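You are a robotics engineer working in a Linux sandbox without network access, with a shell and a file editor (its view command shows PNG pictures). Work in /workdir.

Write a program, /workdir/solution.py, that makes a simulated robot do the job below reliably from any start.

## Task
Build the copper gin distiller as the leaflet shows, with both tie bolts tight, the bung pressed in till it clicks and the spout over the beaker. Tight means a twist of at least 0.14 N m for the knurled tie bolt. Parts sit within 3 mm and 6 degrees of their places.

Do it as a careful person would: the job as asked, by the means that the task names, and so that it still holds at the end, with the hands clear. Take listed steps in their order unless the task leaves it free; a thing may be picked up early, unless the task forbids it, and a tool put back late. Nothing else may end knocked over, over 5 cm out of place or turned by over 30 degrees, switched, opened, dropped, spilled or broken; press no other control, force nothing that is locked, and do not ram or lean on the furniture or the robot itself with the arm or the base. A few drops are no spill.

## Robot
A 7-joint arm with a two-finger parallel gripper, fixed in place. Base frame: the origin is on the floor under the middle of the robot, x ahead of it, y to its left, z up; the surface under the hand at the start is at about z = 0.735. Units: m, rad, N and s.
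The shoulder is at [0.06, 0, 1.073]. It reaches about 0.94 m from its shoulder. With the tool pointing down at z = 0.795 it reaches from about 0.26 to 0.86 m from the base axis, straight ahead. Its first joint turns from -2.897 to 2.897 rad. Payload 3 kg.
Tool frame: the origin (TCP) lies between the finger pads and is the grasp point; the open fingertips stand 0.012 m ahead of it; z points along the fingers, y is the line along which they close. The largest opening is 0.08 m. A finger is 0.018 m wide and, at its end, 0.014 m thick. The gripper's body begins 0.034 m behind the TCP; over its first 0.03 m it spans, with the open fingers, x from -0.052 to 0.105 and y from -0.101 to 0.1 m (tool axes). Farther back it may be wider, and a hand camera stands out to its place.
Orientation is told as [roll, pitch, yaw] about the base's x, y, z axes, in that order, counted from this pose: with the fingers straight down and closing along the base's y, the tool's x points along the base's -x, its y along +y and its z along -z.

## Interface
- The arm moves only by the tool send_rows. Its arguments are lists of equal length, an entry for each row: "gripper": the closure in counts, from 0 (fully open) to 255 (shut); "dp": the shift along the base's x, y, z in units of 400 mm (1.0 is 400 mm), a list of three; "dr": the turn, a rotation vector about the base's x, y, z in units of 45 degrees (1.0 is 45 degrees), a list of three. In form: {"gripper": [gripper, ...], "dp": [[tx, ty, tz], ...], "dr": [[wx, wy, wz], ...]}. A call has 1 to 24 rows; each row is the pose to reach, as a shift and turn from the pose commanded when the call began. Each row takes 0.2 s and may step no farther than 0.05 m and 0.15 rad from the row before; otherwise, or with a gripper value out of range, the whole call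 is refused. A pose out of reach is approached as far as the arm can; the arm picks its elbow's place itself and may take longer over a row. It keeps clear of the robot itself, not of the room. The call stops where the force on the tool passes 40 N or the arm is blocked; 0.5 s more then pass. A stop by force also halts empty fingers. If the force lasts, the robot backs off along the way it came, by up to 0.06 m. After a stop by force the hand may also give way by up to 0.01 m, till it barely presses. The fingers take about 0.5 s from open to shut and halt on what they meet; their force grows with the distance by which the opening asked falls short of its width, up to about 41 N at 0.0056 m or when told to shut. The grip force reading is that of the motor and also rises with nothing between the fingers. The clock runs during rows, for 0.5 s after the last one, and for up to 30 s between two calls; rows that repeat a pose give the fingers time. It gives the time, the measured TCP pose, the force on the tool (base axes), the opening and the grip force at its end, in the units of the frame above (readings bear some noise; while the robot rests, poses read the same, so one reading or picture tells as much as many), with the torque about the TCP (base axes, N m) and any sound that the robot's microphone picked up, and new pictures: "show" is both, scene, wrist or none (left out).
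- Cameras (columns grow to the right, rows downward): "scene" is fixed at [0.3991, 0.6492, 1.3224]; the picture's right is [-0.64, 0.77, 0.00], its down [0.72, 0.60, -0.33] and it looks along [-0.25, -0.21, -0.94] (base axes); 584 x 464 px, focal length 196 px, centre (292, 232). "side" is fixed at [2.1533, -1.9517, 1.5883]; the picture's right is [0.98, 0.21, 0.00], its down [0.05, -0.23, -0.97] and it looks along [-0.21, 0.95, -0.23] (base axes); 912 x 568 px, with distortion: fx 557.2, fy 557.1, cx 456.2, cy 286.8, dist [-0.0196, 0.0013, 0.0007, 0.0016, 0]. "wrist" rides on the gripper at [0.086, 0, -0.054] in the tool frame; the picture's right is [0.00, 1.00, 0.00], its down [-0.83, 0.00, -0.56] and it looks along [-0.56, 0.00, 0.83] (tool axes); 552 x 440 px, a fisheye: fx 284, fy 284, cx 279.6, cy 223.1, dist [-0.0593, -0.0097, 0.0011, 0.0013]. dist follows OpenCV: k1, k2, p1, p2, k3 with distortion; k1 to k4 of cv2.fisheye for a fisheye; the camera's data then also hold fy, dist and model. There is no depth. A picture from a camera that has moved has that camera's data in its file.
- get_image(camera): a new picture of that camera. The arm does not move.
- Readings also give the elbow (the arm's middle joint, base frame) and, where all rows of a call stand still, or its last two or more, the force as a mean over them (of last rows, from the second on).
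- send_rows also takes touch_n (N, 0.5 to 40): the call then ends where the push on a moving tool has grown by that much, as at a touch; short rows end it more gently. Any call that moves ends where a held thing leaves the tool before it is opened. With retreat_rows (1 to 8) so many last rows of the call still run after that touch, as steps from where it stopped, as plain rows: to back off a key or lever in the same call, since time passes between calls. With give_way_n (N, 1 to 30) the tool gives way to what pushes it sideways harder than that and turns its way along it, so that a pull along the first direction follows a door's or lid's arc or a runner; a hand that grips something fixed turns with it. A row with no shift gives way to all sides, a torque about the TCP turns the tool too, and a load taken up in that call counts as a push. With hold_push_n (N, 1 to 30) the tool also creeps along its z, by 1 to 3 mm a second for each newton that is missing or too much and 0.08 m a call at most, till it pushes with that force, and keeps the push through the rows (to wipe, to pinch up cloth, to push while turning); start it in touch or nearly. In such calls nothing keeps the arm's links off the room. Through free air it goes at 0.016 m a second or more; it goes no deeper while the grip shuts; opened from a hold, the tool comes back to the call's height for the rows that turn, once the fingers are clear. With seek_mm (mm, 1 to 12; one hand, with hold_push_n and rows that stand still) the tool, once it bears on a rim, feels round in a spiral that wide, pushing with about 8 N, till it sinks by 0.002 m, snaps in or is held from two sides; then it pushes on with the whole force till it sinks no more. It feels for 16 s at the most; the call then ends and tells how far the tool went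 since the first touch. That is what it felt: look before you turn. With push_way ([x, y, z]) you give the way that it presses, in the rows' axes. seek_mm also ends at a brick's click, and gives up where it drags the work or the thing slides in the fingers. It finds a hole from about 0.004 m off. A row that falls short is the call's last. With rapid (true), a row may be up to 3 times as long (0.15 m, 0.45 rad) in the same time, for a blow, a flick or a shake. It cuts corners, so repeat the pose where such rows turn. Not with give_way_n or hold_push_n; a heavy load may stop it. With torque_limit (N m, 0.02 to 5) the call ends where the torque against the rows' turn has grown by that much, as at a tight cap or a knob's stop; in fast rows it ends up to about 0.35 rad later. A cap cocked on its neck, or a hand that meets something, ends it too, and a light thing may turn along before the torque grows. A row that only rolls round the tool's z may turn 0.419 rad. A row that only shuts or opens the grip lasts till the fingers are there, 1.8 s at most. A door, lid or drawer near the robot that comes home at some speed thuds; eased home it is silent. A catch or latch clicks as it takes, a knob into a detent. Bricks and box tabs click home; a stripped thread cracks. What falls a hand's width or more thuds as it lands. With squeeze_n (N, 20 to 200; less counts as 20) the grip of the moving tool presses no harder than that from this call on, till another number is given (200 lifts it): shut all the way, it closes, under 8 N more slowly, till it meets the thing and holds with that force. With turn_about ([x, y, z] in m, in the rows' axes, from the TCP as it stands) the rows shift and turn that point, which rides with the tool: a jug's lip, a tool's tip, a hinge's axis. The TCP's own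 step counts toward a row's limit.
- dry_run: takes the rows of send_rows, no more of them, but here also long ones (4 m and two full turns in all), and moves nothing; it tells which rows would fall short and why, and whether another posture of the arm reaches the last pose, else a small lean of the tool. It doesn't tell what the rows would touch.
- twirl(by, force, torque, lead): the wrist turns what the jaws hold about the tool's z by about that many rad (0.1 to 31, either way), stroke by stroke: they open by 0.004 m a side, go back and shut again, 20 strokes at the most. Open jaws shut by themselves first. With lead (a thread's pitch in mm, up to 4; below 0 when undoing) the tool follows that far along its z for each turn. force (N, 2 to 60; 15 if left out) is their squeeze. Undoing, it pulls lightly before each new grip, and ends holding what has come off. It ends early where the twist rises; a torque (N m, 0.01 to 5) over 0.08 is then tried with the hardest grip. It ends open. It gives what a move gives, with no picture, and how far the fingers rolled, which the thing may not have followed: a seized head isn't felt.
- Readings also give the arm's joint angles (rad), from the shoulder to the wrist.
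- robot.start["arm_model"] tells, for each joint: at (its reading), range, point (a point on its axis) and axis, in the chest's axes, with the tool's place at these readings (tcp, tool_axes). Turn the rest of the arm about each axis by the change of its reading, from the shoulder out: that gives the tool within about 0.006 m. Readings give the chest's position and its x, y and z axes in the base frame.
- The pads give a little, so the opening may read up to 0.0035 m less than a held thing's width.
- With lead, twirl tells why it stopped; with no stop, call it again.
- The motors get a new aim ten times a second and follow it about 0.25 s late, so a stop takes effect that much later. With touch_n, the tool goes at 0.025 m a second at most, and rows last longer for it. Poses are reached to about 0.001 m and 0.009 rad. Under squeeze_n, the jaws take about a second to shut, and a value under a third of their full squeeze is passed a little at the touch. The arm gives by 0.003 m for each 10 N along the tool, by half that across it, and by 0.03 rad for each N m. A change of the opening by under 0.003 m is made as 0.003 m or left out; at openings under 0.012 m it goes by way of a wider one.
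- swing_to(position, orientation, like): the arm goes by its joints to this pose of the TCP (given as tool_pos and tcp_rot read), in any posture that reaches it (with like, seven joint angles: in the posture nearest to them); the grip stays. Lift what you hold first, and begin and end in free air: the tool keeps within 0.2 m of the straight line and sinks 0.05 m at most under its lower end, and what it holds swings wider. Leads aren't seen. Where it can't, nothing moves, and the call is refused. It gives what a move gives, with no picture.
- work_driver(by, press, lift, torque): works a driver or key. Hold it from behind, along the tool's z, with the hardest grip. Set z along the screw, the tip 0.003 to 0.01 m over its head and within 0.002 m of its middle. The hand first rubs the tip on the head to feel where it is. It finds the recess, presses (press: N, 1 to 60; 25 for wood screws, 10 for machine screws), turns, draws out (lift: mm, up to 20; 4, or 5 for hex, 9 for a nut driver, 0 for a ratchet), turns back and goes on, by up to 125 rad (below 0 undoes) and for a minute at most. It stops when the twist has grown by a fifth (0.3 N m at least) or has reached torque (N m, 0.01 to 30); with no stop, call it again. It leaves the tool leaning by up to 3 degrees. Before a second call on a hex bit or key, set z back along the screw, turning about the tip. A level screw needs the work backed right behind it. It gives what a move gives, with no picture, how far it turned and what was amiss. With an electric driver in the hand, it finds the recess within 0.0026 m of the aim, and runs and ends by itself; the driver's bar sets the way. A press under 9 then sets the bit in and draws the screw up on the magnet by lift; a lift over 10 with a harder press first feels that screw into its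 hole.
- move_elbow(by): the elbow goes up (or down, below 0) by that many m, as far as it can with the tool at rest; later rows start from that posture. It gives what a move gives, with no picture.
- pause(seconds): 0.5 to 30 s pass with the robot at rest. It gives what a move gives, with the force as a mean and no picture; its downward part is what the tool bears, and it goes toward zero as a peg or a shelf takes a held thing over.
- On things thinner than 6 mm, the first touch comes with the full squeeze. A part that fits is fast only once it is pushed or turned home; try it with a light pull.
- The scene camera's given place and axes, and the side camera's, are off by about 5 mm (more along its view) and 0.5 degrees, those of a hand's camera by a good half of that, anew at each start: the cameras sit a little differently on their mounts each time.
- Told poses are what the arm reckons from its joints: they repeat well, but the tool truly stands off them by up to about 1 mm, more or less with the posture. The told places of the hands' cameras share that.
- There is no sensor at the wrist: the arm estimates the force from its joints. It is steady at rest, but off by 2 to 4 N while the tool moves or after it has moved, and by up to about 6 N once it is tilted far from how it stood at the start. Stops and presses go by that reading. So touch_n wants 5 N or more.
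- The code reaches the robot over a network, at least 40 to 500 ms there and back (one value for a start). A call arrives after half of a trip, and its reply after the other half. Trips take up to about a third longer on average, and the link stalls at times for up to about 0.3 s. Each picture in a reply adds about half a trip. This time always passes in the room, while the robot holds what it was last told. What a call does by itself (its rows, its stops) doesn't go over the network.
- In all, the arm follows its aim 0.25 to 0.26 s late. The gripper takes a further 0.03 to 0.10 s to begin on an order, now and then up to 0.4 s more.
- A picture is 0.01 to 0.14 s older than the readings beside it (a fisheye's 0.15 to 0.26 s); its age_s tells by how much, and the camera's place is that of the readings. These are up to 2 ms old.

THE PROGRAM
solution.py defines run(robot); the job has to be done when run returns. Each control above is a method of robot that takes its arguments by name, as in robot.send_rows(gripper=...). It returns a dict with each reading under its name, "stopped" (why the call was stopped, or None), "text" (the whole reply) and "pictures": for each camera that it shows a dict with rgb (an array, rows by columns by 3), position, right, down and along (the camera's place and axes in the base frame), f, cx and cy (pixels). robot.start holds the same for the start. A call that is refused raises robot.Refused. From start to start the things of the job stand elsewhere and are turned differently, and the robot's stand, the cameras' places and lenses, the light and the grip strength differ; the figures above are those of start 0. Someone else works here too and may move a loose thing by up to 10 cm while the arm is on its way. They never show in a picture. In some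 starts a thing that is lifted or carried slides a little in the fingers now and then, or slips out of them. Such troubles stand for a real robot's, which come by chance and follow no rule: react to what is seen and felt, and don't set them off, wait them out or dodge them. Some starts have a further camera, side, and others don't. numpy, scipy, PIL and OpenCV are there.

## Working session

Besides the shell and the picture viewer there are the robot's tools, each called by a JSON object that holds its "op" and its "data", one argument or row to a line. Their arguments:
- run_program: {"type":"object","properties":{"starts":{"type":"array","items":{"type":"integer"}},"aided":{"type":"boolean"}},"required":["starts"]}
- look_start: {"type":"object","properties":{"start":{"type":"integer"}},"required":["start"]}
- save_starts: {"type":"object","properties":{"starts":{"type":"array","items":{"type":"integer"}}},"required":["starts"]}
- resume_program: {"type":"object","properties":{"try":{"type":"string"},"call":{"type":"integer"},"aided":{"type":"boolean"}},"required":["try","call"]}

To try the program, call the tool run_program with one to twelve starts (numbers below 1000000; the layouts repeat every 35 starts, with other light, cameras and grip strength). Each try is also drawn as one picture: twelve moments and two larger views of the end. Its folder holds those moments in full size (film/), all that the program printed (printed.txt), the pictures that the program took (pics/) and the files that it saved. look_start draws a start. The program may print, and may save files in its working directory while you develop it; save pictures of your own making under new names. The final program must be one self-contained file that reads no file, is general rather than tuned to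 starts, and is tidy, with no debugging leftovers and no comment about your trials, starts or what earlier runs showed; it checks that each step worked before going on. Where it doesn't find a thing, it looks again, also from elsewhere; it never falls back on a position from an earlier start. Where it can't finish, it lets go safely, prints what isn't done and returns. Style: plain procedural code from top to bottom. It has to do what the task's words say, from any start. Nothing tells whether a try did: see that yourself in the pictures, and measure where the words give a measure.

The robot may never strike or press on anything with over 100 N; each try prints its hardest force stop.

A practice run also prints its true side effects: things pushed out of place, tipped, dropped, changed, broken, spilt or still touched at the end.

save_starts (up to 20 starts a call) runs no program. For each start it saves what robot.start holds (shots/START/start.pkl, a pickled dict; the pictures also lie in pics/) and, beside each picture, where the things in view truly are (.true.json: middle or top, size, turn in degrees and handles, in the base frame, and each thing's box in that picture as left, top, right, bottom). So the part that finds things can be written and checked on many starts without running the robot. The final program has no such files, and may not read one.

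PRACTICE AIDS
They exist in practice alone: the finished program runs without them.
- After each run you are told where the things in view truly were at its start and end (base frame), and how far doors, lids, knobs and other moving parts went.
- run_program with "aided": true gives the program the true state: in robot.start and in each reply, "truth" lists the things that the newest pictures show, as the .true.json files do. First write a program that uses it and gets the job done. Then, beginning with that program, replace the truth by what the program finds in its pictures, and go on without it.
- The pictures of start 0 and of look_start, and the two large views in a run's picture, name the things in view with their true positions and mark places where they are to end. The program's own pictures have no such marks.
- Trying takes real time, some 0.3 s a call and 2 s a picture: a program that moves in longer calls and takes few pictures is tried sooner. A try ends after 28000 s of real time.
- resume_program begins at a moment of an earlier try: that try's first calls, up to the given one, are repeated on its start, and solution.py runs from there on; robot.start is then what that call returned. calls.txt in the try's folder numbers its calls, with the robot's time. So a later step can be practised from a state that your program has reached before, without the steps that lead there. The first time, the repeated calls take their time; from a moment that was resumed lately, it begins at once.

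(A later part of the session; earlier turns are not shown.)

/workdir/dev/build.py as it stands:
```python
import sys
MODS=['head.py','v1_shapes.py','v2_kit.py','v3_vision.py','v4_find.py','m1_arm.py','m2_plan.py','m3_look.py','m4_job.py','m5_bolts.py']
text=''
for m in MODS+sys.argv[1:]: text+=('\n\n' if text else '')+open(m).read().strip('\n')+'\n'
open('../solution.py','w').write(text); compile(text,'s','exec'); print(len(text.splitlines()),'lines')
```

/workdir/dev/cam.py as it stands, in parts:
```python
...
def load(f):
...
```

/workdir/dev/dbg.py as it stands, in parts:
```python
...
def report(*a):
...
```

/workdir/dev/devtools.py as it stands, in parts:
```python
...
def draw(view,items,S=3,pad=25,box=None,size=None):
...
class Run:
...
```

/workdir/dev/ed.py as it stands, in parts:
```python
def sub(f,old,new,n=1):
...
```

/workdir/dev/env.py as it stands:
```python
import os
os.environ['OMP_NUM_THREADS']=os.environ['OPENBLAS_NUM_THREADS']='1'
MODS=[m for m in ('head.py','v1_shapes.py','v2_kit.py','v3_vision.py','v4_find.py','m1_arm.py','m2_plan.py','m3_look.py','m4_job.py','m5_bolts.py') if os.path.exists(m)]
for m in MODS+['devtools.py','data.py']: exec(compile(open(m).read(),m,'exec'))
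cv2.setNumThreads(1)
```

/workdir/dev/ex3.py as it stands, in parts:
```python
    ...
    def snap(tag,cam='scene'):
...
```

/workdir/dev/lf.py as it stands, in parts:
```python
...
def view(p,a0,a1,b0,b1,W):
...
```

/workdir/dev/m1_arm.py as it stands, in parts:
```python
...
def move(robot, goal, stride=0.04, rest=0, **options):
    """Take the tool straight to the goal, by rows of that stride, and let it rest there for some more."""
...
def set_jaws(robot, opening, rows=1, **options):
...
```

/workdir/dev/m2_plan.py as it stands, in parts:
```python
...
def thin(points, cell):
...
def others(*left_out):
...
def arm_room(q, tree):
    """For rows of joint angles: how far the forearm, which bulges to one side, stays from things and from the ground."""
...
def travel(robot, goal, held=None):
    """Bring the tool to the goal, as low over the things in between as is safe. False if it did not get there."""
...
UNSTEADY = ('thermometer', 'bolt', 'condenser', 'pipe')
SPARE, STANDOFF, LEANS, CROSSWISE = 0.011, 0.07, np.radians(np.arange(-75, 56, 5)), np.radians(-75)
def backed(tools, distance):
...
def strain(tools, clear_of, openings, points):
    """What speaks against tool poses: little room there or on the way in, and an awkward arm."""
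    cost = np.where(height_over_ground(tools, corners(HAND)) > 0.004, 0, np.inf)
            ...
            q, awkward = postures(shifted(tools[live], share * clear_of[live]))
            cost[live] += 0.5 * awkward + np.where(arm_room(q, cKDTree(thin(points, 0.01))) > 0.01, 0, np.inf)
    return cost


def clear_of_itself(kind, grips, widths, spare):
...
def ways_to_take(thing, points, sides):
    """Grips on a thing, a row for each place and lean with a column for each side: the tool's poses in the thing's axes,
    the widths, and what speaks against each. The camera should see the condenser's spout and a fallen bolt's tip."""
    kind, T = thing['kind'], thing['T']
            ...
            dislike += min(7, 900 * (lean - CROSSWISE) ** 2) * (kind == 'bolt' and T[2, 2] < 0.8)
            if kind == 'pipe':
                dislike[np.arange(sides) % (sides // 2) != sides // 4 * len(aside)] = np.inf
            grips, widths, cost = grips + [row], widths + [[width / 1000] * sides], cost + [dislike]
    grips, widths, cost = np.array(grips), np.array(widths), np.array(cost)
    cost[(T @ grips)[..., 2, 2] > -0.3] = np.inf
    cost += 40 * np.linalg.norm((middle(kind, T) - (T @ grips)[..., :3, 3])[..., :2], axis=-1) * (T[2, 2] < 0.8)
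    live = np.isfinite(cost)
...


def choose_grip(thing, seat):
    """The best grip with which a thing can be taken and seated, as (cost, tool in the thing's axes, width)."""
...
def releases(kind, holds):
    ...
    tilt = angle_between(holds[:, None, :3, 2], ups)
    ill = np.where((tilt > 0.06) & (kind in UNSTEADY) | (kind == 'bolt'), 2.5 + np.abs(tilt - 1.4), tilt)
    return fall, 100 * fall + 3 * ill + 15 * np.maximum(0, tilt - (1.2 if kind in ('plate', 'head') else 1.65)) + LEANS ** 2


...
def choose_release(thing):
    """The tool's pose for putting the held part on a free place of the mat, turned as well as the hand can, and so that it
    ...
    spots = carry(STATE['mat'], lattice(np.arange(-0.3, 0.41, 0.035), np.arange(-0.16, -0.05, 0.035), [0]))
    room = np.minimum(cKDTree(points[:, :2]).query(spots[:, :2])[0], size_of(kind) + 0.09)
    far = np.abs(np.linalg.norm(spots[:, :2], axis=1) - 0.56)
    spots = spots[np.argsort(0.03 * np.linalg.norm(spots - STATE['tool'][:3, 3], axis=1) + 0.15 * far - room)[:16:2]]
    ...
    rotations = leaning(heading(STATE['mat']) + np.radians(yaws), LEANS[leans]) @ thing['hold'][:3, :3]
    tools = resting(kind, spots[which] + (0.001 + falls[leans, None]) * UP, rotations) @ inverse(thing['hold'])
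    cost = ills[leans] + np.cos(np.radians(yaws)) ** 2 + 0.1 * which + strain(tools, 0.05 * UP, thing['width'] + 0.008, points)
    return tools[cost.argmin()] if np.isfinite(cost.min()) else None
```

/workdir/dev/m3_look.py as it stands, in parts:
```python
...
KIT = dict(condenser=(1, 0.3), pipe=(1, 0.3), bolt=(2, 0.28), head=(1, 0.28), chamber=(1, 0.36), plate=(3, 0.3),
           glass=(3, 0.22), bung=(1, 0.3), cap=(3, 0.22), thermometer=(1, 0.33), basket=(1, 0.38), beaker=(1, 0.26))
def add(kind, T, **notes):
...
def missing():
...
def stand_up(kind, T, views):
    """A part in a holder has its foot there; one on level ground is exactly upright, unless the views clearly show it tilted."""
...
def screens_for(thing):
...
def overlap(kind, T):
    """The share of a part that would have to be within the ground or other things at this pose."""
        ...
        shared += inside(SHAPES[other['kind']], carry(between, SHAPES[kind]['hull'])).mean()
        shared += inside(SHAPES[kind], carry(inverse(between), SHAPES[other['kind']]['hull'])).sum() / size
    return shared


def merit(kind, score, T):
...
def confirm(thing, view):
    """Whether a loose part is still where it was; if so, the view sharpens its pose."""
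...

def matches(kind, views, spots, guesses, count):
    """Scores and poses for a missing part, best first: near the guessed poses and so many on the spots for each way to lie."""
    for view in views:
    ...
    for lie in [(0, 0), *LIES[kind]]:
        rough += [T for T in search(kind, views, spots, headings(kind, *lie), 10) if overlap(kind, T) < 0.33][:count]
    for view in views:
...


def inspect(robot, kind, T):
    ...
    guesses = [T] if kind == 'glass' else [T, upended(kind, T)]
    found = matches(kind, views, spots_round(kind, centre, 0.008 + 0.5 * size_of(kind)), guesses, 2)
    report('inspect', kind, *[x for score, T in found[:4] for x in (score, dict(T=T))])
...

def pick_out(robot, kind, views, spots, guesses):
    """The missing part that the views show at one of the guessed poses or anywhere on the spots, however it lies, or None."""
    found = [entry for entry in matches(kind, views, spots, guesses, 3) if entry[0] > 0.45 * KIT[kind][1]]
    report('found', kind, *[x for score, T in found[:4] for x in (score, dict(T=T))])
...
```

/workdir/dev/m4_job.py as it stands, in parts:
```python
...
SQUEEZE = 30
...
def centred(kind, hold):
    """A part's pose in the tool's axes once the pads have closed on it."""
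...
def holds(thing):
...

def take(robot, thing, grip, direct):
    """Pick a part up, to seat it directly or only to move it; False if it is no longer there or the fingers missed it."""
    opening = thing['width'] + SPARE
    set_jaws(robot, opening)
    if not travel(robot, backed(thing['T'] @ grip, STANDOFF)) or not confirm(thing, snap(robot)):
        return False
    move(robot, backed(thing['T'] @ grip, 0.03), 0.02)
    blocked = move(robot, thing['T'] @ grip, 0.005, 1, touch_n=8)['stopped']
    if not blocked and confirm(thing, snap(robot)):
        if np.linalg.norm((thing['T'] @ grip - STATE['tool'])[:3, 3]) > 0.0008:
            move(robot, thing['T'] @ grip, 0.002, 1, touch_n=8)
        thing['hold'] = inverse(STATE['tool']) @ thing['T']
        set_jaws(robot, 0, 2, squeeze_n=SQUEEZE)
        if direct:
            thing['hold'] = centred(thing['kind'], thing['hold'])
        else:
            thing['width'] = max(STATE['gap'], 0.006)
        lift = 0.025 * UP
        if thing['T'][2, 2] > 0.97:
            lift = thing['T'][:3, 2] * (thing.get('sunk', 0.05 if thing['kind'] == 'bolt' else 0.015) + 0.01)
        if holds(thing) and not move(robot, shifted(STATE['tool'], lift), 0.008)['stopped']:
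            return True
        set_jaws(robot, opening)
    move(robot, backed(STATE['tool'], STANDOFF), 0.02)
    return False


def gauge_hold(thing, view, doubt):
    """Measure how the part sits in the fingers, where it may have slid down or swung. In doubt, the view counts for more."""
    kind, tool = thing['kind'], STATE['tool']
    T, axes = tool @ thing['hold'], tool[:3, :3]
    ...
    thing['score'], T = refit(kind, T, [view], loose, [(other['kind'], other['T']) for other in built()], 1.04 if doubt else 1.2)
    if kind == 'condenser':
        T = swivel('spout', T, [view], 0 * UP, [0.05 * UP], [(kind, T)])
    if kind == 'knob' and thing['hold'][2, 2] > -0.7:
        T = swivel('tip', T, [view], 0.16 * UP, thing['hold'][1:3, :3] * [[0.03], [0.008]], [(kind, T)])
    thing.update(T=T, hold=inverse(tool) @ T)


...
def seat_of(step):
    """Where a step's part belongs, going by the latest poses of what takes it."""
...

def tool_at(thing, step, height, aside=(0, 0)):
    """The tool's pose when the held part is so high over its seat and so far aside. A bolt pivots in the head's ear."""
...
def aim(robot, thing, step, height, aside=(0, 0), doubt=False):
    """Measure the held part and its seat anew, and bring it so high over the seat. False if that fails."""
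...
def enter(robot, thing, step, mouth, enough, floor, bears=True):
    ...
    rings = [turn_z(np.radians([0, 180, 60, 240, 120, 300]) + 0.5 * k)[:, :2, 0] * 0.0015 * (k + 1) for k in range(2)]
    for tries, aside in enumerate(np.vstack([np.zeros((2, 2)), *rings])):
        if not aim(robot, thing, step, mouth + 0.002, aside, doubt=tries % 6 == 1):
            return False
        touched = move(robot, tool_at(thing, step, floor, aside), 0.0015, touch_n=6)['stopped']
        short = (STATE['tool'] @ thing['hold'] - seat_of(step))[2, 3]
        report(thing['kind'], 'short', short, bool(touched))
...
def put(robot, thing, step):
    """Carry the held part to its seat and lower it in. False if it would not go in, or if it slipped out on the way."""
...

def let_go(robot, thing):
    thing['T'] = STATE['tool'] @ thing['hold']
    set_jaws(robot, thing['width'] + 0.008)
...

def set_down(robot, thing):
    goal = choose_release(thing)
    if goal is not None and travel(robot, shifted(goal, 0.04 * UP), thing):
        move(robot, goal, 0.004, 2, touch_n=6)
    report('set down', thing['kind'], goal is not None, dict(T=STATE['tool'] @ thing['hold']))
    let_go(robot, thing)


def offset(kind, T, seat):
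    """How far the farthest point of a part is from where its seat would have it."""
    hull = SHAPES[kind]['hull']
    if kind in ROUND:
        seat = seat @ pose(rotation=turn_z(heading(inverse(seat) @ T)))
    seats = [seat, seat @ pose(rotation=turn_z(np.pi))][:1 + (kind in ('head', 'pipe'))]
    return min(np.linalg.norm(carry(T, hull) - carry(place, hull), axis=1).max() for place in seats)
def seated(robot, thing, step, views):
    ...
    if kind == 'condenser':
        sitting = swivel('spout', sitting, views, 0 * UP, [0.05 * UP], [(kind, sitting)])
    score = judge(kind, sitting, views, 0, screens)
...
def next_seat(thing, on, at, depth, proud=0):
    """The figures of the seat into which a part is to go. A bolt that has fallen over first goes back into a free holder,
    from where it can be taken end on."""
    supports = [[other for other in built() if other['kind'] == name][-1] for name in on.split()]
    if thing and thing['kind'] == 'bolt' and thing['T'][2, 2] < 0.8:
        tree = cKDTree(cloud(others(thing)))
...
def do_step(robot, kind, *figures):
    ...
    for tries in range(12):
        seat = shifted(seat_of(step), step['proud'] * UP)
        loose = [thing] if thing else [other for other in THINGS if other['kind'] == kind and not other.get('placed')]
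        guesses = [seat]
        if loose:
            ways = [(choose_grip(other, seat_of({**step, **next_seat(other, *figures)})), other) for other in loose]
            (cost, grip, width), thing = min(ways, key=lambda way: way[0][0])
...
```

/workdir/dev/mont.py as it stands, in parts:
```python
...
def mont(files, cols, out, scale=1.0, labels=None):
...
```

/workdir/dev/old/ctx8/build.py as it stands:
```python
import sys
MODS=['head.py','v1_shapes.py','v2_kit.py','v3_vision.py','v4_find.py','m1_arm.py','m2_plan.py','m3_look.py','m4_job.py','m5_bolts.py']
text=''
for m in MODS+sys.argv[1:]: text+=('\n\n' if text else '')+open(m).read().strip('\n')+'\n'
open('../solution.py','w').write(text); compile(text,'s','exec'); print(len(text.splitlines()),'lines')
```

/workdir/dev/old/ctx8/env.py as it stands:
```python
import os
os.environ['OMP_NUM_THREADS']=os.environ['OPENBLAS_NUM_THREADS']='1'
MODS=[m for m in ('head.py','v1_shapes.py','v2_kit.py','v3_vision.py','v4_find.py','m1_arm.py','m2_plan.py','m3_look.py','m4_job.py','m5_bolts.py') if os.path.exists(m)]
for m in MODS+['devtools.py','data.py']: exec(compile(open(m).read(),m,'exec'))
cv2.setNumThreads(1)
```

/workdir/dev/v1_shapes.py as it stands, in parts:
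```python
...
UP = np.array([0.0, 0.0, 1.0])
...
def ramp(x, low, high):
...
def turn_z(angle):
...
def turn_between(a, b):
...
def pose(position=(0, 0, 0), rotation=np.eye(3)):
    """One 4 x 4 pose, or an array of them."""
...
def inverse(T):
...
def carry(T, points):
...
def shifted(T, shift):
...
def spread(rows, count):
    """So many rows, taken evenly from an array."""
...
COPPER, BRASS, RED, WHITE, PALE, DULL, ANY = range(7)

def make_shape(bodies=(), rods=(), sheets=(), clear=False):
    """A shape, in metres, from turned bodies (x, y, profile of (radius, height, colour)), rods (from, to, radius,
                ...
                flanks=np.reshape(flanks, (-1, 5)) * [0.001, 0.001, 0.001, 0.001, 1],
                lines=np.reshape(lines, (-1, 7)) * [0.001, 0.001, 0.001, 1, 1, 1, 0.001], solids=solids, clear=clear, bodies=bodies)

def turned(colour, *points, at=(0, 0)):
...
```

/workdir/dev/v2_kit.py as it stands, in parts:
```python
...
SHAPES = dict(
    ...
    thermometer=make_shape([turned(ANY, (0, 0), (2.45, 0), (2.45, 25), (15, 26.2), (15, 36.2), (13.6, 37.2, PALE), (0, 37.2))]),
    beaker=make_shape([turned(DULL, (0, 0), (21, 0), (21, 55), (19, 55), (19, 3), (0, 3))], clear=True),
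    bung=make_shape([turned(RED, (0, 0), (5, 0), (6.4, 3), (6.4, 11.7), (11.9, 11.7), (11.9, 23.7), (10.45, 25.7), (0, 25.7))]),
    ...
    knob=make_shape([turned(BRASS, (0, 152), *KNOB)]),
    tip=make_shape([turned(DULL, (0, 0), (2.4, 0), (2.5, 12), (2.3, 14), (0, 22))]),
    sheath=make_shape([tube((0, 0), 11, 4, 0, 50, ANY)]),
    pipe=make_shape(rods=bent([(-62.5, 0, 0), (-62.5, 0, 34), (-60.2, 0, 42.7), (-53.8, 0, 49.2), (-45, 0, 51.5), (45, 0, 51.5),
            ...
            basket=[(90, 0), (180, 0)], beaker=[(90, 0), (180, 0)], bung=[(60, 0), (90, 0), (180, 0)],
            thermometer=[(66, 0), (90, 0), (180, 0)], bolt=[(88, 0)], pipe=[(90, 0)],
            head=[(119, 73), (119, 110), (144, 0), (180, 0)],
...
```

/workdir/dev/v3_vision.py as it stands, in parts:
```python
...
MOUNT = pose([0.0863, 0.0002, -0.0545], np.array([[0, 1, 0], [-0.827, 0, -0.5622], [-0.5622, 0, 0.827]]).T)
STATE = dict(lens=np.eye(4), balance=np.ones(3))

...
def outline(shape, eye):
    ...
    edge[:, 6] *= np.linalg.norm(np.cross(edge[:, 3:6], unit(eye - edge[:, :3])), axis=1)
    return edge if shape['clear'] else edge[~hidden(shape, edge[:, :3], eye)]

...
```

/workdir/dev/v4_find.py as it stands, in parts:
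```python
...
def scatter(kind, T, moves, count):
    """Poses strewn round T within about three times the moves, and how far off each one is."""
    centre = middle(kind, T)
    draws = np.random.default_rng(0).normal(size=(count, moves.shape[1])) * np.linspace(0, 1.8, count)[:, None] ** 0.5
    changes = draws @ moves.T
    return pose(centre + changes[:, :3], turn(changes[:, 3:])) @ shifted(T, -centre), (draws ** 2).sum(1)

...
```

View /workdir/dev/m1.png

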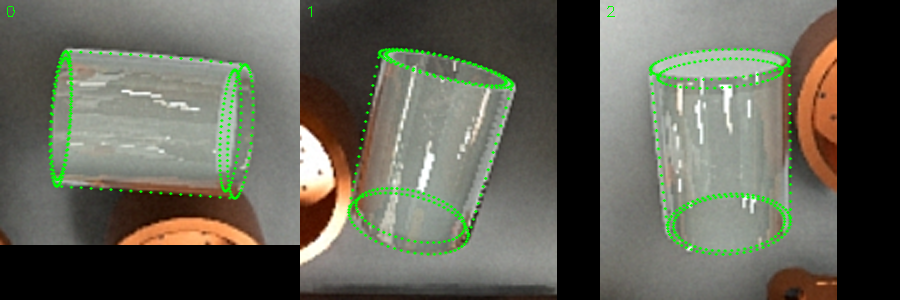

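```bash
cd /workdir/dev; cat > tmp.py <<'E'
exec(open('env.py').read())
import time
ims=[]
R=Run('022_start9'); rs=[r for r in R.rec if r['tag']=='matches' and r['call']>190]
r=rs[2]; R.load(r); I=inverse(STATE['mat']); V=[R.view(*c) for c in r['calls']]
c=carry(STATE['mat'],[.241,-.016,0]); P=np.vstack([resting('beaker',c[None],Rr) for Rr in headings('beaker',90,0)])
T=fit('beaker',P[-1],V,freedom_of('beaker',P[-1],0.002,0.1),(4,3,2,2,2))
prof=[(0, 0), (21, 0), (21, 55), (19, 55), (19, 3), (0, 3)]
for name,sh in dict(clear=make_shape([turned(DULL,*prof)],clear=True),solid=make_shape([turned(DULL,*prof)]),solidP=make_shape([turned(PALE,*prof)]),solidW=make_shape([turned(WHITE,*prof)]),clearP=make_shape([turned(PALE,*prof)],clear=True)).items():
  SHAPES['beaker']=sh; print(name)
  for r in (rs[0],rs[8],rs[2]):
    R.load(r); V=[R.view(*c) for c in r['calls']]; t0=time.time()
    sp=table_spots('beaker'); lo,hi=r['spots']; sp=spots_round('beaker',(lo+hi)/2,0.2 if r['count']==3 else 0.025)
    j0=judge('beaker',T,V); f=matches('beaker',V,sp,r['guesses'],r['count'])
    print('  true',round(j0,2),round(judge('beaker',T,V),2),[(round(float(s),2),*(middle('beaker',I@X)*1000).round().astype(int).tolist()) for s,X in f[:6]],round(time.time()-t0))
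    if name=='clear' and r['count']==3: ims+=[draw(v,[('beaker',T)],size=200,pad=40) for v in V]
mont(ims,6,'m1.png')
E
python tmp.py
```

```text
clear
  true 0.35 0.35 [(0.25, 237, -67, 23), (0.22, 237, -11, 24), (0.18, 238, -20, 33), (0.16, 240, -21, 33), (0.16, 233, -18, 31), (0.15, 173, -236, 29)] 19
  true 0.26 0.26 [(0.23, 234, -68, 26), (0.18, 237, -16, 23), (0.16, 75, -81, 32), (0.15, 154, -33, 42), (0.15, 235, -18, 32), (0.14, 236, -18, 32)] 17
  true 0.4 0.4 [(0.19, 240, -18, 24), (0.17, 245, -9, 27), (0.17, 233, -8, 26), (0.16, 233, -8, 26), (0.13, 237, -21, 32), (0.12, 245, -22, 32)] 8
solid
  true 0.44 0.44 [(0.44, 240, -18, 20), (0.32, 234, -67, 24), (0.3, 240, -68, 21), (0.23, 237, -19, 33), (0.21, 236, -19, 33), (0.21, 238, -19, 34)] 17
  true 0.37 0.37 [(0.28, 225, -66, 26), (0.2, 235, -19, 32), (0.2, 76, -80, 32), (0.19, 234, -19, 32), (0.18, 238, -12, 24), (0.17, -50, 25, 110)] 13
  true 0.54 0.54 [(0.57, 240, -17, 20), (0.27, 241, -17, 29), (0.19, 236, -21, 21), (0.18, 253, -10, 26), (0.18, 240, -30, 31), (0.17, 248, -20, 31)] 7
solidP
  true 0.35 0.35 [(0.35, 240, -18, 20), (0.24, 234, -67, 24), (0.23, 240, -68, 21), (0.19, 237, -19, 33), (0.18, 239, -19, 33), (0.16, 237, -19, 33)] 13
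  true 0.3 0.3 [(0.34, 240, -18, 21), (0.21, 225, -66, 26), (0.16, 235, -19, 32), (0.15, 234, -19, 31), (0.11, 237, -13, 23), (0.1, 49, -113, 32)] 12
  true 0.41 0.41 [(0.45, 240, -17, 20), (0.22, 241, -18, 28), (0.14, 236, -21, 21), (0.13, 248, -20, 31), (0.12, 259, -9, 26), (0.12, 232, -8, 25)] 7
solidW
  true 0.18 0.18 [(0.19, 241, -18, 20), (0.1, 236, -19, 34), (0.09, 249, -13, 22), (0.09, 246, -21, 31), (0.09, 24, -123, 32), (0.09, 238, -20, 34)] 13
  true 0.15 0.15 [(0.17, 240, -18, 21), (0.09, 235, -19, 31), (0.08, 234, -19, 32), (0.08, 29, -28, 100), (0.06, 237, -12, 23), (0.05, 235, 8, 34)] 11
  true 0.19 0.19 [(0.2, 240, -17, 20), (0.08, 239, -19, 33), (0.07, 252, -11, 26), (0.06, 240, -19, 24), (0.06, 239, -5, 26), (0.06, 242, -22, 29)] 5
clearP
  true 0.28 0.28 [(0.19, 237, -67, 23), (0.15, 248, -69, 22), (0.14, 238, -19, 33), (0.14, 239, -20, 33), (0.13, 236, -20, 33), (0.13, 235, -13, 22)] 12
  true 0.21 0.21 [(0.17, 234, -68, 26), (0.15, 240, -69, 26), (0.12, 235, -18, 32), (0.12, 236, -18, 32), (0.12, 235, -15, 22), (0.11, 236, -18, 32)] 11
  true 0.3 0.3 [(0.14, 239, -18, 24), (0.13, 246, -10, 27), (0.12, 233, -8, 26), (0.11, 239, -8, 27), (0.1, 237, -21, 32), (0.1, 245, -22, 32)] 5
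```

View /workdir/dev/m1.png

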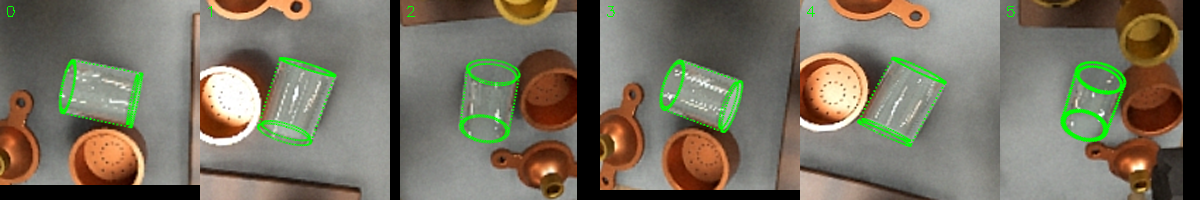

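```bash
cd /workdir/dev; for d in ../runs/02*; do echo $d $(ls $d/pics 2>/dev/null | wc -l); done; sed -n 28,60p devtools.py; cat > tmp.py <<'E'
exec(open('env.py').read())
prof=[(0, 0), (21, 0), (21, 55), (19, 55), (19, 3), (0, 3)]
S=dict(clear=make_shape([turned(DULL,*prof)],clear=True),solid=make_shape([turned(DULL,*prof)]))
for name in sorted(os.listdir('../runs')):
    if name[:3] not in ('020','021','022') or not os.path.exists(f'../runs/{name}/pics') or not os.path.exists(f'../runs/{name}/rec.pkl'): continue
    try: R=Run(name)
    except Exception as e: print(name,e); continue
    for r in R.rec:
        if r['tag'] in ('confirm beaker','seated beaker') and r['call'] in R.calls and r['call']<150:
            STATE.update(lens=r['lens'],balance=r['balance'],mat=r['mat']); THINGS[:]=r['things']; b=[t for t in THINGS if t['kind']=='beaker'][0]; v=R.view(r['call'],r['gap']); o=[]
            for k,sh in S.items():
                SHAPES['beaker']=sh; s,T=refit('beaker',b['T'],[v],np.diag([.0015,.0015,.0003,0,0,0]),screens_for(b)); o.append((k,round(float(s),2),((T-b['T'])[:3,3]*1000).round(1).tolist()))
            print(name,r['tag'],r['call'],o)
E
python tmp.py
```

```text
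../runs/020_start1 0
../runs/020_start10 0
../runs/020_start11 0
../runs/020_start2 0
../runs/020_start21 0
../runs/020_start3 0
../runs/021_start1 0
../runs/021_start10 0
../runs/021_start2 0
../runs/021_start21 0
../runs/021_start4 0
../runs/021_start9 0
../runs/022_start1 272
../runs/022_start11 550
../runs/022_start2 508
../runs/022_start3 1264
../runs/022_start5 336
../runs/022_start9 210
        v=loadview(s.files[s.calls.index(call)],gap); v['call']=call; return v
    def load(s,r):
        if 'arm' in r: STATE.update(r['state']); ARM.update(r['arm'])
        else: STATE.update(lens=r['lens'],balance=r['balance'],mat=r['mat'],tool=r['tool'],gap=r['gap'])
        THINGS[:]=[dict(t) for t in r['things']]
        if 'state' not in r: return s.view(r['call'],r['gap'])
    def at(s,call): return s.load([r for r in s.rec if r['call']==call and 'state' not in r][-1])
022_start9 confirm beaker 105 [('clear', 0.44, [-0.1, -0.0, -0.0]), ('solid', 0.53, [-0.9, -0.0, -0.0])]
022_start9 confirm beaker 108 [('clear', 0.51, [-0.0, -0.0, -0.0]), ('solid', 0.64, [-0.0, -0.1, -0.0])]
```

```bash
cd /workdir/dev; cat > tmp.py <<'E'
exec(open('env.py').read())
prof=[(0, 0), (21, 0), (21, 55), (19, 55), (19, 3), (0, 3)]
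S=dict(clear=make_shape([turned(DULL,*prof)],clear=True),solid=make_shape([turned(DULL,*prof)]))
for name in sorted(os.listdir('../runs')):
    if name[:3]!='022': continue
    R=Run(name); r=[r for r in R.rec if r['tag']=='state'][0]
    for k,sh in S.items():
        R.load(r); SHAPES['beaker']=sh; b=[t for t in THINGS if t['kind']=='beaker'][0]; THINGS[:]=others(b)
        V=[R.view(c) for c in R.calls if c<=r['call']][3:18]
        for v in V: cover(v,[t for t in THINGS if t['kind']!='holders'])
        sp=table_spots('beaker'); f=[close_in('beaker',T,V) for T in search('beaker',V,sp[sp[:,2]<STATE['mat'][2,3]+.02],turn_z(np.zeros(1)),4)]
        print(name,k,[(round(s,2),round(float(merit('beaker',s,T)),2),round(float(np.linalg.norm(middle('beaker',T)-middle('beaker',b['T'])))*1000,1)) for s,T in f])
E
python tmp.py
```

```text
022_start1 clear [(0.38, 0.38, 0.0), (0.38, 0.2, 335.8), (0.21, 0.21, 396.8), (0.17, 0.15, 235.4)]
022_start1 solid [(0.42, 0.42, 0.5), (0.29, 0.15, 335.7), (0.32, 0.32, 23.0), (0.18, 0.18, 553.6)]
022_start11 clear [(0.41, 0.41, 0.2), (0.34, 0.2, 472.1), (0.22, 0.21, 197.0), (0.19, 0.19, 139.2)]
022_start11 solid [(0.44, 0.44, 0.4), (0.23, 0.11, 471.3), (0.16, 0.15, 200.0), (0.08, 0.08, 399.2)]
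022_start2 clear [(0.43, 0.43, 0.0), (0.34, 0.19, 322.8), (0.19, 0.15, 425.1), (0.15, 0.13, 261.4)]
022_start2 solid [(0.51, 0.51, 0.6), (0.24, 0.11, 322.2), (0.47, 0.47, 0.8), (0.0, 0.0, 572.5)]
022_start3 clear [(0.48, 0.48, 0.6), (0.28, 0.16, 252.4), (0.2, 0.19, 347.8), (0.16, 0.14, 261.0)]
022_start3 solid [(0.53, 0.53, 0.6), (0.22, 0.13, 256.5), (0.14, 0.14, 611.0), (0.14, 0.14, 333.1)]
022_start5 clear [(0.34, 0.2, 326.6), (0.43, 0.43, 0.8), (0.19, 0.19, 448.0), (0.46, 0.46, 0.0)]
022_start5 solid [(0.49, 0.49, 0.8), (0.27, 0.16, 331.1), (0.57, 0.57, 0.3), (0.17, 0.17, 585.6)]
022_start9 clear [(0.46, 0.46, 0.9), (0.32, 0.18, 295.3), (0.2, 0.19, 319.0), (0.16, 0.14, 227.0)]
022_start9 solid [(0.51, 0.51, 0.6), (0.27, 0.14, 293.3), (0.24, 0.24, 699.8), (0.06, 0.06, 566.5)]
```

```bash
cd /workdir/dev; grep -h "\] hold " ../runs/02*/log.txt ../runs/019*/log.txt ../runs/018*/log.txt | awk '{print $4, $5}' | sort -k1,1 -k2,2n | awk '{a[$1]=a[$1]" "$2; n[$1]++} END{for(k in a){split(a[k],b," "); printf "%s n=%d min:",k,n[k]; for(i=1;i<=12;i++) printf " %s",b[i]; print "  med",b[int(n[k]/2)]}}'; cat t_fall.py; cat t_chain.py
```

```text
bung n=32 min: 0.47 0.49 0.52 0.56 0.57 0.57 0.57 0.58 0.59 0.61 0.61 0.61  med 0.64
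condenser n=129 min: 0.02 0.06 0.07 0.08 0.08 0.09 0.1 0.1 0.1 0.11 0.12 0.12  med 0.27
pipe n=35 min: 0.51 0.51 0.51 0.53 0.54 0.54 0.54 0.55 0.56 0.57 0.57 0.57  med 0.59
cap n=440 min: 0.23 0.28 0.28 0.29 0.29 0.29 0.29 0.3 0.3 0.3 0.3 0.3  med 0.44
basket n=22 min: 0.41 0.43 0.51 0.52 0.56 0.56 0.56 0.58 0.59 0.6 0.6 0.61  med 0.6
thermometer n=47 min: 0.09 0.1 0.12 0.13 0.14 0.15 0.15 0.15 0.2 0.26 0.38 0.39  med 0.54
plate n=98 min: 0.38 0.47 0.49 0.51 0.51 0.52 0.52 0.53 0.53 0.54 0.54 0.54  med 0.6
beaker n=51 min: 0.28 0.3 0.34 0.37 0.38 0.38 0.38 0.4 0.41 0.43 0.44 0.51  med 0.58
bolt n=238 min: 0.04 0.06 0.08 0.08 0.09 0.09 0.09 0.1 0.1 0.12 0.12 0.12  med 0.5
glass n=90 min: 0.34 0.38 0.5 0.54 0.55 0.56 0.58 0.59 0.6 0.6 0.6 0.6  med 0.67
chamber n=28 min: 0.63 0.63 0.64 0.65 0.65 0.65 0.67 0.67 0.68 0.68 0.69 0.69  med 0.73
head n=26 min: 0.47 0.52 0.53 0.53 0.54 0.54 0.55 0.55 0.55 0.56 0.56 0.56  med 0.56
exec(open('t_grip.py').read().split("if __name__")[0])
rng=np.random.default_rng(int(sys.argv[1])); N=int(sys.argv[2]); kinds=sys.argv[3].split(',') if len(sys.argv)>3 else None
def upto(s,n):
    scene(s)
    for k,(kind,on,at,depth,*proud) in enumerate(STEPS):
        sup=[[t for t in built() if t['kind']==m][-1] for m in on.split()]
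        step=dict(kind=kind,on=sup,at=np.array(at)/1000,spin=0,depth=depth/1000,proud=sum(proud)/1000); seat=seat_of(step)
        ts=[t for t in THINGS if t['kind']==kind and not t.get('placed')]
        t=ts[0] if ts else add(kind,seat)
        if k==n: return t,step,shifted(seat,sum(proud)/1000*UP)
        THINGS[:]=others(t)+[t]; t.update(placed=True,T=seat)
def fallen(t,near):
    kind=t['kind']; THINGS[:]=others(t); pts=cKDTree(cloud(THINGS))
    for _ in range(500):
        lies=[(0,0)]*(kind not in UNSTEADY)+LIES[kind]; lie=lies[rng.integers(len(lies))]
        R=turn_z(rng.uniform(0,6.28))@turn([np.radians(lie[0]),0,0])@turn_z(np.radians(lie[1]))
        a=rng.uniform(0,1) if near else 0
        p=(1-a)*t['T'][:3,3]+a*STATE['mat'][:3,3]+rng.normal(size=3)*0.05
        T=resting(kind,p[None],R)[0]; h=carry(T,SHAPES[kind]['hull']); g=ground(h)
        if np.ptp(g)>0.013 or g.max()>STATE['mat'][2,3]+0.02 or carry(inverse(STATE['mat']),h)[:,1].min()<-0.285: continue
        T[2,3]-=(h[:,2]-g).min()
        if pts.query(carry(T,SHAPES[kind]['hull']))[0].min()>0.002 and overlap(kind,T)<0.02: break
    t['T']=T; THINGS.append(t); return lie
if __name__=='__main__':
  res={}
  for _ in range(N):
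    s=int(rng.integers(35)); n=rng.choice([i for i,x in enumerate(STEPS) if not kinds or x[0] in kinds]); t,step,seat=upto(s,n); lie=fallen(t,True)
    t0=time.time(); c,G,w=choose_grip(t,seat); tag='direct' if c<9 else 'tight'
    if not np.isfinite(c):
        c,G,w=choose_pinch(t); tag='pinch' if np.isfinite(c) else 'NONE'
    if tag=='pinch':
        f,il=releases(t['kind'],inverse(G)[None]); k=il[0].argmin(); tag='(%d/%d)'%(np.degrees(angle_between(inverse(G)[:3,2],leaning(0,LEANS[k])[2])),f[0,k]*1e3)
    res.setdefault((t['kind'],lie[0]),[]).append(tag if tag[0]=='(' else tag[0])
    if tag=='NONE': print(s,t['kind'],lie,np.round(carry(inverse(STATE['mat']),middle(t['kind'],t['T']))*1000),'r %.2f'%np.linalg.norm(t['T'][:2,3]),'%.0fs'%(time.time()-t0),len(nips(t)),[(o['kind'],round(d*1000)) for o in others(t) for d in [cKDTree(cloud([o])).query(cloud([t]))[0].min()] if d<0.03],flush=True)
  print('; '.join(f"{k[0]} {k[1]} {''.join(sorted(v))}" for k,v in sorted(res.items())))
exec(open('t_fall.py').read().split("if __name__=='__main__':\n  res")[0])
from scipy.spatial import ConvexHull
COM=dict(head=13,condenser=87,thermometer=30,bung=16,plate=7,pipe=39,bolt=135,cap=8,glass=14,chamber=15,basket=11,beaker=23)
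def settle(kind,T):
    h=SHAPES[kind]['hull']; c=COM[kind]/1000*UP; V=h[ConvexHull(h).vertices]-c; d0=d=-T[2,:3]
    for step in np.geomspace(0.02,0.001,500): v=V[(V@d).argmax()]; d=unit(d-step*unit(v-(v@d)*d))
    return resting(kind,np.r_[middle(kind,T)[:2],STATE['mat'][2,3]][None],T[:3,:3]@turn_between(d,d0))[0]
tl=lambda T:int(np.degrees(np.arccos(min(1,T[2,2]))))
for _ in range(N):
    s=int(rng.integers(35)); n=rng.choice([i for i,x in enumerate(STEPS) if not kinds or x[0] in kinds]); t,step,seat=upto(s,n); lie=fallen(t,True); line=f"{s} {t['kind'][:4]} {lie[0]}"
    for k in range(5):
        c,G,w=choose_grip(t,seat)
        if np.isfinite(c): line+=f' D{c:.0f}'; break
        c,G,w=choose_pinch(t)
        if not np.isfinite(c): line+=' NONE'; break
        t.update(hold=inverse(G),width=w); STATE['tool']=t['T']@G; g=choose_release(t)
        if g is None: line+=' NOREL'; break
        T=g@t['hold']; t['T']=settle(t['kind'],T); line+=f" p{np.degrees(np.arcsin(-STATE['tool'][2,0])):.0f}/{np.degrees(np.arcsin(-g[2,0])):.0f}:{tl(T)}f{height_over_ground(T[None],SHAPES[t['kind']]['hull'])[0]*1e3:.0f}>{tl(t['T'])}"
    if line.count(' ')>3 or 'NO' in line: print(line,end=' | ',flush=True)
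    else: print('.',end='',flush=True)
```

```bash
cd /workdir/dev; for k in thermometer condenser bolt; do for d in ../runs/018* ../runs/019* ../runs/02*; do s=$(grep -h "\] hold $k" $d/log.txt 2>/dev/null | awk '{printf "%d ", $5*100}' | cut -c1-130); [ -n "$s" ] && echo "$k $(basename $d): $s"; done; done
```

```text
thermometer 018_start0: 67 64 
thermometer 018_start5: 54 62 
thermometer 018_start6: 65 62 64 66 64 69 65 68 
thermometer 018_start7: 72 66 
thermometer 019_start0: 66 62 
thermometer 019_start6: 56 47 
thermometer 019_start7: 63 57 
thermometer 020_start10: 56 53 
thermometer 020_start11: 52 41 
thermometer 020_start21: 41 39 
thermometer 020_start3: 61 63 
thermometer 021_start1: 53 47 
thermometer 021_start10: 13 15 26 10 12 15 9 14 20 15 38 
thermometer 021_start2: 54 55 
thermometer 021_start21: 43 44 
thermometer 021_start4: 66 62 
condenser 018_start5: 62 62 
condenser 018_start7: 51 55 
condenser 019_start0: 59 57 
condenser 019_start6: 60 60 
condenser 020_start11: 48 46 
condenser 020_start3: 59 59 
condenser 021_start4: 43 42 
condenser 022_start2: 6 7 10 10 14 17 18 18 21 23 21 23 15 16 12 2 9 11 8 10 8 12 16 14 17 18 16 19 36 37 37 37 31 30 32 31 32 30 32 32 33 57 59 60 60 6
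bolt 018_start5: 56 64 63 47 34 45 49 45 45 47 
bolt 018_start7: 64 65 66 44 45 59 59 60 52 55 52 44 51 42 
bolt 019_start0: 61 62 60 55 48 50 52 53 49 45 
bolt 019_start6: 57 61 56 45 38 49 47 51 47 47 
bolt 019_start7: 57 62 57 47 46 
bolt 020_start11: 56 60 60 52 46 42 45 44 42 40 
bolt 020_start3: 54 52 54 47 40 45 47 51 43 47 
bolt 021_start1: 68 68 64 62 62 61 61 63 55 46 50 49 35 33 32 30 32 28 32 33 33 35 30 36 57 60 56 55 52 36 34 32 30 28 
bolt 021_start10: 67 67 69 63 70 59 55 52 50 52 56 54 56 54 47 45 50 48 45 50 46 60 56 59 28 45 18 12 13 12 9 12 10 4 9 8 6 8 10 9 13 12 71 67 70 73
bolt 021_start2: 56 49 56 55 39 49 41 42 41 43 
bolt 021_start4: 56 52 46 43 37 42 44 45 43 40 
bolt 022_start1: 70 75 73 72 72 71 72 70 70 66 71 74 71 68 70 69 
bolt 022_start5: 51 47 44 49 54 54 53 50 42 52 53 53 47 69 74 75 71 69 66 59 67 70 63 57 63 62 59 57 53 52 48 52 51 56 
```

```bash
cd /workdir/dev; cat > e1.py <<'E'
from ed import *
# shapes
sub('v2_kit.py' if 'clear=False' in open('v2_kit.py').read() else 'v1_shapes.py',"sheets=(), clear=False):","sheets=()):")
sub('v1_shapes.py',"solids=solids, clear=clear, bodies=bodies)","solids=solids, bodies=bodies)")
sub('v2_kit.py',"(0, 3))], clear=True)","(0, 3))])")
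sub('v2_kit.py',"    tip=make_shape([turned(DULL, (0, 0), (2.4, 0), (2.5, 12), (2.3, 14), (0, 22))]),\n","")
sub('v2_kit.py',"bolt=[(88, 0)]","bolt=[(88, 0), (180, 0)]")
sub('v3_vision.py',"return edge if shape['clear'] else edge[~hidden","return edge[~hidden")
# looking
sub('m3_look.py','''        shared += inside(SHAPES[kind], carry(inverse(between), SHAPES[other['kind']]['hull'])).sum() / size
    return shared''','''        shared += inside(SHAPES[kind], carry(inverse(between), SHAPES[other['kind']]['hull'])).sum() / size
        shared += other['kind'] == kind and np.linalg.norm(middle(kind, T) - middle(kind, other['T'])) < 0.018
    return min(shared, 1)''')
sub('m3_look.py','''        centre = middle(kind, T)
        apart = all(np.linalg.norm(centre - middle(kind, thing['T'])) > 0.018 for thing in THINGS if thing['kind'] == kind)
        if kind in missing() and apart and merit(kind, score, T) > KIT[kind][1]:
            add(kind, stand_up(kind, T, nearest(views, centre)), views=nearest(views, centre), score=score)''','''        if kind in missing() and merit(kind, score, T) > KIT[kind][1]:
            near = nearest(views, middle(kind, T))
            add(kind, stand_up(kind, T, near), views=near, score=score)''')
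sub('m3_look.py','''def matches(kind, views, spots, guesses, count):
    """Scores and poses for a missing part, best first: near the guessed poses and so many on the spots for each way to lie."""''','''def matches(kind, views, spots, guesses, count, sectors):
    """Scores and poses for a missing part, best first: near the guessed poses, and so many on the spots for each way
    to lie and each sector of headings."""''')
sub('m3_look.py','''        rough += [T for T in search(kind, views, spots, headings(kind, *lie), 10) if overlap(kind, T) < 0.33][:count]''','''        for rotations in filter(len, np.array_split(headings(kind, *lie), sectors)):
            rough += [T for T in search(kind, views, spots, rotations, 10) if overlap(kind, T) < 0.33][:count]''')
sub('m3_look.py',"0.008 + 0.5 * size_of(kind)), guesses, 2)","0.008 + 0.5 * size_of(kind)), guesses, 2, 4)")
sub('m3_look.py',"matches(kind, views, spots, guesses, 3)","matches(kind, views, spots, guesses, 3, 1)")
# planning
sub('v3_vision.py',"STATE = dict(lens=np.eye(4), balance=np.ones(3))","STATE = dict(lens=np.eye(4), balance=np.ones(3), failed=[])")
sub('m2_plan.py','''    """What speaks against tool poses: little room there or on the way in, and an awkward arm."""''','''    """What speaks against tool poses: little room there or on the way in, an awkward arm, and a like grip that has failed."""''')
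sub('m2_plan.py','''np.where(arm_room(q, cKDTree(thin(points, 0.01))) > 0.01, 0, np.inf)
    return cost''','''np.where(arm_room(q, cKDTree(thin(points, 0.01))) > 0.01, 0, np.inf)
    for T in STATE['failed']:
        cost += 6 * ramp(np.linalg.norm((tools - T) * [1, 1, 1, 25], axis=(1, 2)), 1, 0.3)
    return cost''')
sub('m2_plan.py','''            if kind == 'pipe':
                dislike[np.arange''','''            if kind == 'pipe':
                dislike[np.arange''')
sub('m2_plan.py',"    cost[(T @ grips)[..., 2, 2] > -0.3] = np.inf\n","    cost[((T @ grips)[..., 2, 2] > -0.3) | (kind == 'condenser' and T[2, 2] < 0.8)] = np.inf\n")
sub('m2_plan.py','''the widths, and what speaks against each. The camera should see the condenser's spout and a fallen bolt's tip."""''','''the widths, and what speaks against each. The camera should see the condenser's spout and a fallen bolt's tip;
    a fallen condenser would swing in the fingers, and has to be stood up first."""''')
sub('m2_plan.py',"ill = np.where((tilt > 0.06) & (kind in UNSTEADY)","ill = np.where((tilt > 0.15) & (kind in UNSTEADY)")
sub('m2_plan.py','''    tools = resting(kind, spots[which] + (0.001 + falls[leans, None]) * UP, rotations) @ inverse(thing['hold'])
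    cost = ills[leans] + np.cos(np.radians(yaws)) ** 2 + 0.1 * which + strain(tools, 0.05 * UP, thing['width'] + 0.008, points)
''','''    parts = resting(kind, spots[which] + (0.001 + falls[leans, None]) * UP, rotations)
    tools, hull = parts @ inverse(thing['hold']), spread(SHAPES[kind]['hull'], 60)
    room = tree.query((parts[:, :2, :3] @ hull.T + parts[:, :2, 3:]).transpose(0, 2, 1))[0].min(1)
    cost = ills[leans] + np.cos(np.radians(yaws)) ** 2 + 0.1 * which + 12 * ramp(room, 0.04, 0) ** 2
    cost += strain(tools, -0.05 * tools[:, :3, 2], thing['width'] + 0.008, points)
''')
sub('m2_plan.py',"    room = np.minimum(cKDTree(points[:, :2]).query(spots[:, :2])[0], size_of(kind) + 0.09)\n","    tree = cKDTree(points[:, :2])\n    room = np.minimum(tree.query(spots[:, :2])[0], size_of(kind) + 0.09)\n")
# job
put('m4_job.py','take','''
def take(robot, thing, grip, direct):
    """Pick a part up, to seat it directly or only to move it; False if it is no longer there or the fingers missed it."""
    opening = thing['width'] + SPARE
    set_jaws(robot, opening)
    if not travel(robot, backed(thing['T'] @ grip, STANDOFF)):
        STATE['failed'].append(thing['T'] @ grip)
        return False
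    if not confirm(thing, snap(robot)):
        return False
    move(robot, backed(thing['T'] @ grip, 0.03), 0.02)
    if not move(robot, thing['T'] @ grip, 0.005, 1, touch_n=8)['stopped']:
        if confirm(thing, snap(robot)) and np.linalg.norm((thing['T'] @ grip - STATE['tool'])[:3, 3]) > 0.0008:
            move(robot, thing['T'] @ grip, 0.002, 1, touch_n=8)
        thing.update(hold=inverse(STATE['tool']) @ thing['T'], doubt=thing['T'][2, 2] < 0.8)
        set_jaws(robot, 0, 2, squeeze_n=SQUEEZE)
        if direct:
            thing['hold'] = centred(thing['kind'], thing['hold'])
        else:
            thing['width'] = max(STATE['gap'], 0.006)
        lift = 0.025 * UP
        if thing['T'][2, 2] > 0.97:
            lift = thing['T'][:3, 2] * (thing.get('sunk', 0.05 if thing['kind'] == 'bolt' else 0.015) + 0.01)
        if holds(thing) and not move(robot, shifted(STATE['tool'], lift), 0.008)['stopped']:
            return True
        set_jaws(robot, opening)
    STATE['failed'].append(thing['T'] @ grip)
    move(robot, backed(STATE['tool'], STANDOFF), 0.02)
    return False
''')
sub('m4_job.py','''    """Measure how the part sits in the fingers, where it may have slid down or swung. In doubt, the view counts for more."""''','''    """Measure how the part sits in the fingers, where it may have slid down or swung. In doubt, the view counts for more.
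    False if the view doesn't show it about there."""''')
sub('m4_job.py','''    if kind == 'condenser':
        T = swivel('spout', T, [view], 0 * UP, [0.05 * UP], [(kind, T)])
    if kind == 'knob' and thing['hold'][2, 2] > -0.7:
        T = swivel('tip', T, [view], 0.16 * UP, thing['hold'][1:3, :3] * [[0.03], [0.008]], [(kind, T)])
    thing.update(T=T, hold=inverse(tool) @ T)
''','''    if thing['score'] < (0.18 if doubt else 0.28):
        return False
    if kind == 'condenser':
        T = align_spout(T, [view])
    thing.update(T=T, hold=inverse(tool) @ T, doubt=False)
    return True
''')
sub('m4_job.py',"sitting = swivel('spout', sitting, views, 0 * UP, [0.05 * UP], [(kind, sitting)])","sitting = align_spout(sitting, views)")
put('v4_find.py','swivel','''
def align_spout(T, views):
    """The condenser's pose, turned about its axis to where the views show its spout."""
    spin = np.r_[np.cross(T[:3, 2], middle('spout', T) - T[:3, 3]), T[:3, 2]]
    return refit('spout', T, views, 0.05 * spin[:, None], [('condenser', T)])[1]
''')
sub('m4_job.py','''    gauge_hold(thing, view, doubt)
    gauge_still''','''    if not (gauge_hold(thing, view, doubt or thing['doubt']) or gauge_hold(thing, view, True)):
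        return False
    gauge_still''')
sub('m4_job.py','''    for tries, aside in enumerate(np.vstack([np.zeros((2, 2)), *rings])):
        if not aim(robot, thing, step, mouth + 0.002, aside, doubt=tries % 6 == 1):
            return False
        touched = move(robot, tool_at(thing, step, floor, aside), 0.0015, touch_n=6)['stopped']
''','''    in_vain = 0
    for tries, aside in enumerate(np.vstack([np.zeros((2, 2)), *rings])):
        if in_vain == 2 or not aim(robot, thing, step, mouth + 0.002, aside, doubt=tries % 6 == 1):
            return False
        touched = move(robot, tool_at(thing, step, floor, aside), 0.0015, touch_n=6)['stopped']
        in_vain += not touched
''')
put('m4_job.py','let_go','''
def let_go(robot, thing, upward=False):
    thing['T'] = STATE['tool'] @ thing['hold']
    set_jaws(robot, thing['width'] + 0.008)
    move(robot, shifted(STATE['tool'], 0.04 * UP) if upward else backed(STATE['tool'], 0.05), 0.01, 1)
''')
put('m4_job.py','set_down','''
def set_down(robot, thing):
    """Put the held part on a free place; if it comes near upright there, then exactly so."""
    kind, goal = thing['kind'], choose_release(thing)
    if goal is not None and travel(robot, shifted(goal, 0.04 * UP), thing):
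        height = height_over_ground((goal @ thing['hold'])[None], SHAPES[kind]['hull'])[0]
        if gauge_hold(thing, snap(robot), True) and thing['T'][2, 2] > 0.96:
            goal = pose(goal[:3, 3], turn_between(thing['T'][:3, 2], UP) @ STATE['tool'][:3, :3])
            goal[2, 3] += height - height_over_ground((goal @ thing['hold'])[None], SHAPES[kind]['hull'])[0]
            move(robot, shifted(goal, 0.02 * UP), 0.005, touch_n=8)
        move(robot, shifted(goal, -0.002 * UP), 0.003, 2, touch_n=6)
    report('set down', thing['kind'], goal is not None, dict(T=STATE['tool'] @ thing['hold']))
    let_go(robot, thing)
''')
sub('m4_job.py','''        let_go(robot, thing)
        return step['on'][0]''','''        let_go(robot, thing, STATE['tool'][2, 2] < -0.7)
        return step['on'][0]''')
sub('m4_job.py','''A bolt that has fallen over first goes back into a free holder,
    from where it can be taken end on."""''','''A stray bolt first goes back into a free holder,
    from where it can be taken end on and straight."""''')
sub('m4_job.py',"if thing and thing['kind'] == 'bolt' and thing['T'][2, 2] < 0.8:","if thing and thing['kind'] == 'bolt' and holder_of('bolt', thing['T']) is None:")
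sub('m4_job.py','''def tool_at(thing''','''def rest_of(step):
    """Where a step's part is to be let go."""
    return shifted(seat_of(step), step['proud'] * UP)


def tool_at(thing''')
sub('m4_job.py',"        seat = shifted(seat_of(step), step['proud'] * UP)\n","        seat = rest_of(step)\n")
sub('m4_job.py',"choose_grip(other, seat_of({**step","choose_grip(other, rest_of({**step")
E
python e1.py && python build.py dbg.py && (time python sim.py 022_start3 3 0 0 > /tmp/s3.txt 2>&1 & time python t_chain.py 1 14 condenser,bolt,beaker; wait; cat /tmp/s3.txt)
```

```text
1738 lines
16 bolt 180 p-55/30:95f8>86 D4 | .....33 cond 104 p25/-75:4f1>0 D0 | 18 bolt 180 p-55/30:95f8>86 D4 | .17 bolt 180 p-55/30:95f5>86 D5 | 8 cond 104 p-0/25:79f1>90 p15/-75:0f1>0 D0 | 27 bolt 180 p-55/25:99f1>86 D5 | 25 bolt 180 p-55/30:95f9>86 D4 | 29 cond 104 p-45/55:4f1>0 D0 | The still is built.
ended 661 calls 181 s
real	3m26.926s
user	2m59.761s
sys	0m1.121s

real	4m2.919s
user	6m36.011s
sys	0m2.879s
```

```bash
cd /workdir/dev
python build.py dbg.py; (python sim.py 022_start2 2 0.25 3 > /tmp/s2.txt 2>&1 & python sim.py 022_start9 9 0.25 4 > /tmp/s9.txt 2>&1; wait; cat /tmp/s2.txt /tmp/s9.txt)
```

```text
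1738 lines
Still running in the background as job /tmp/bash_jobs.1000/4c0b12b637de (pid 4274).
```

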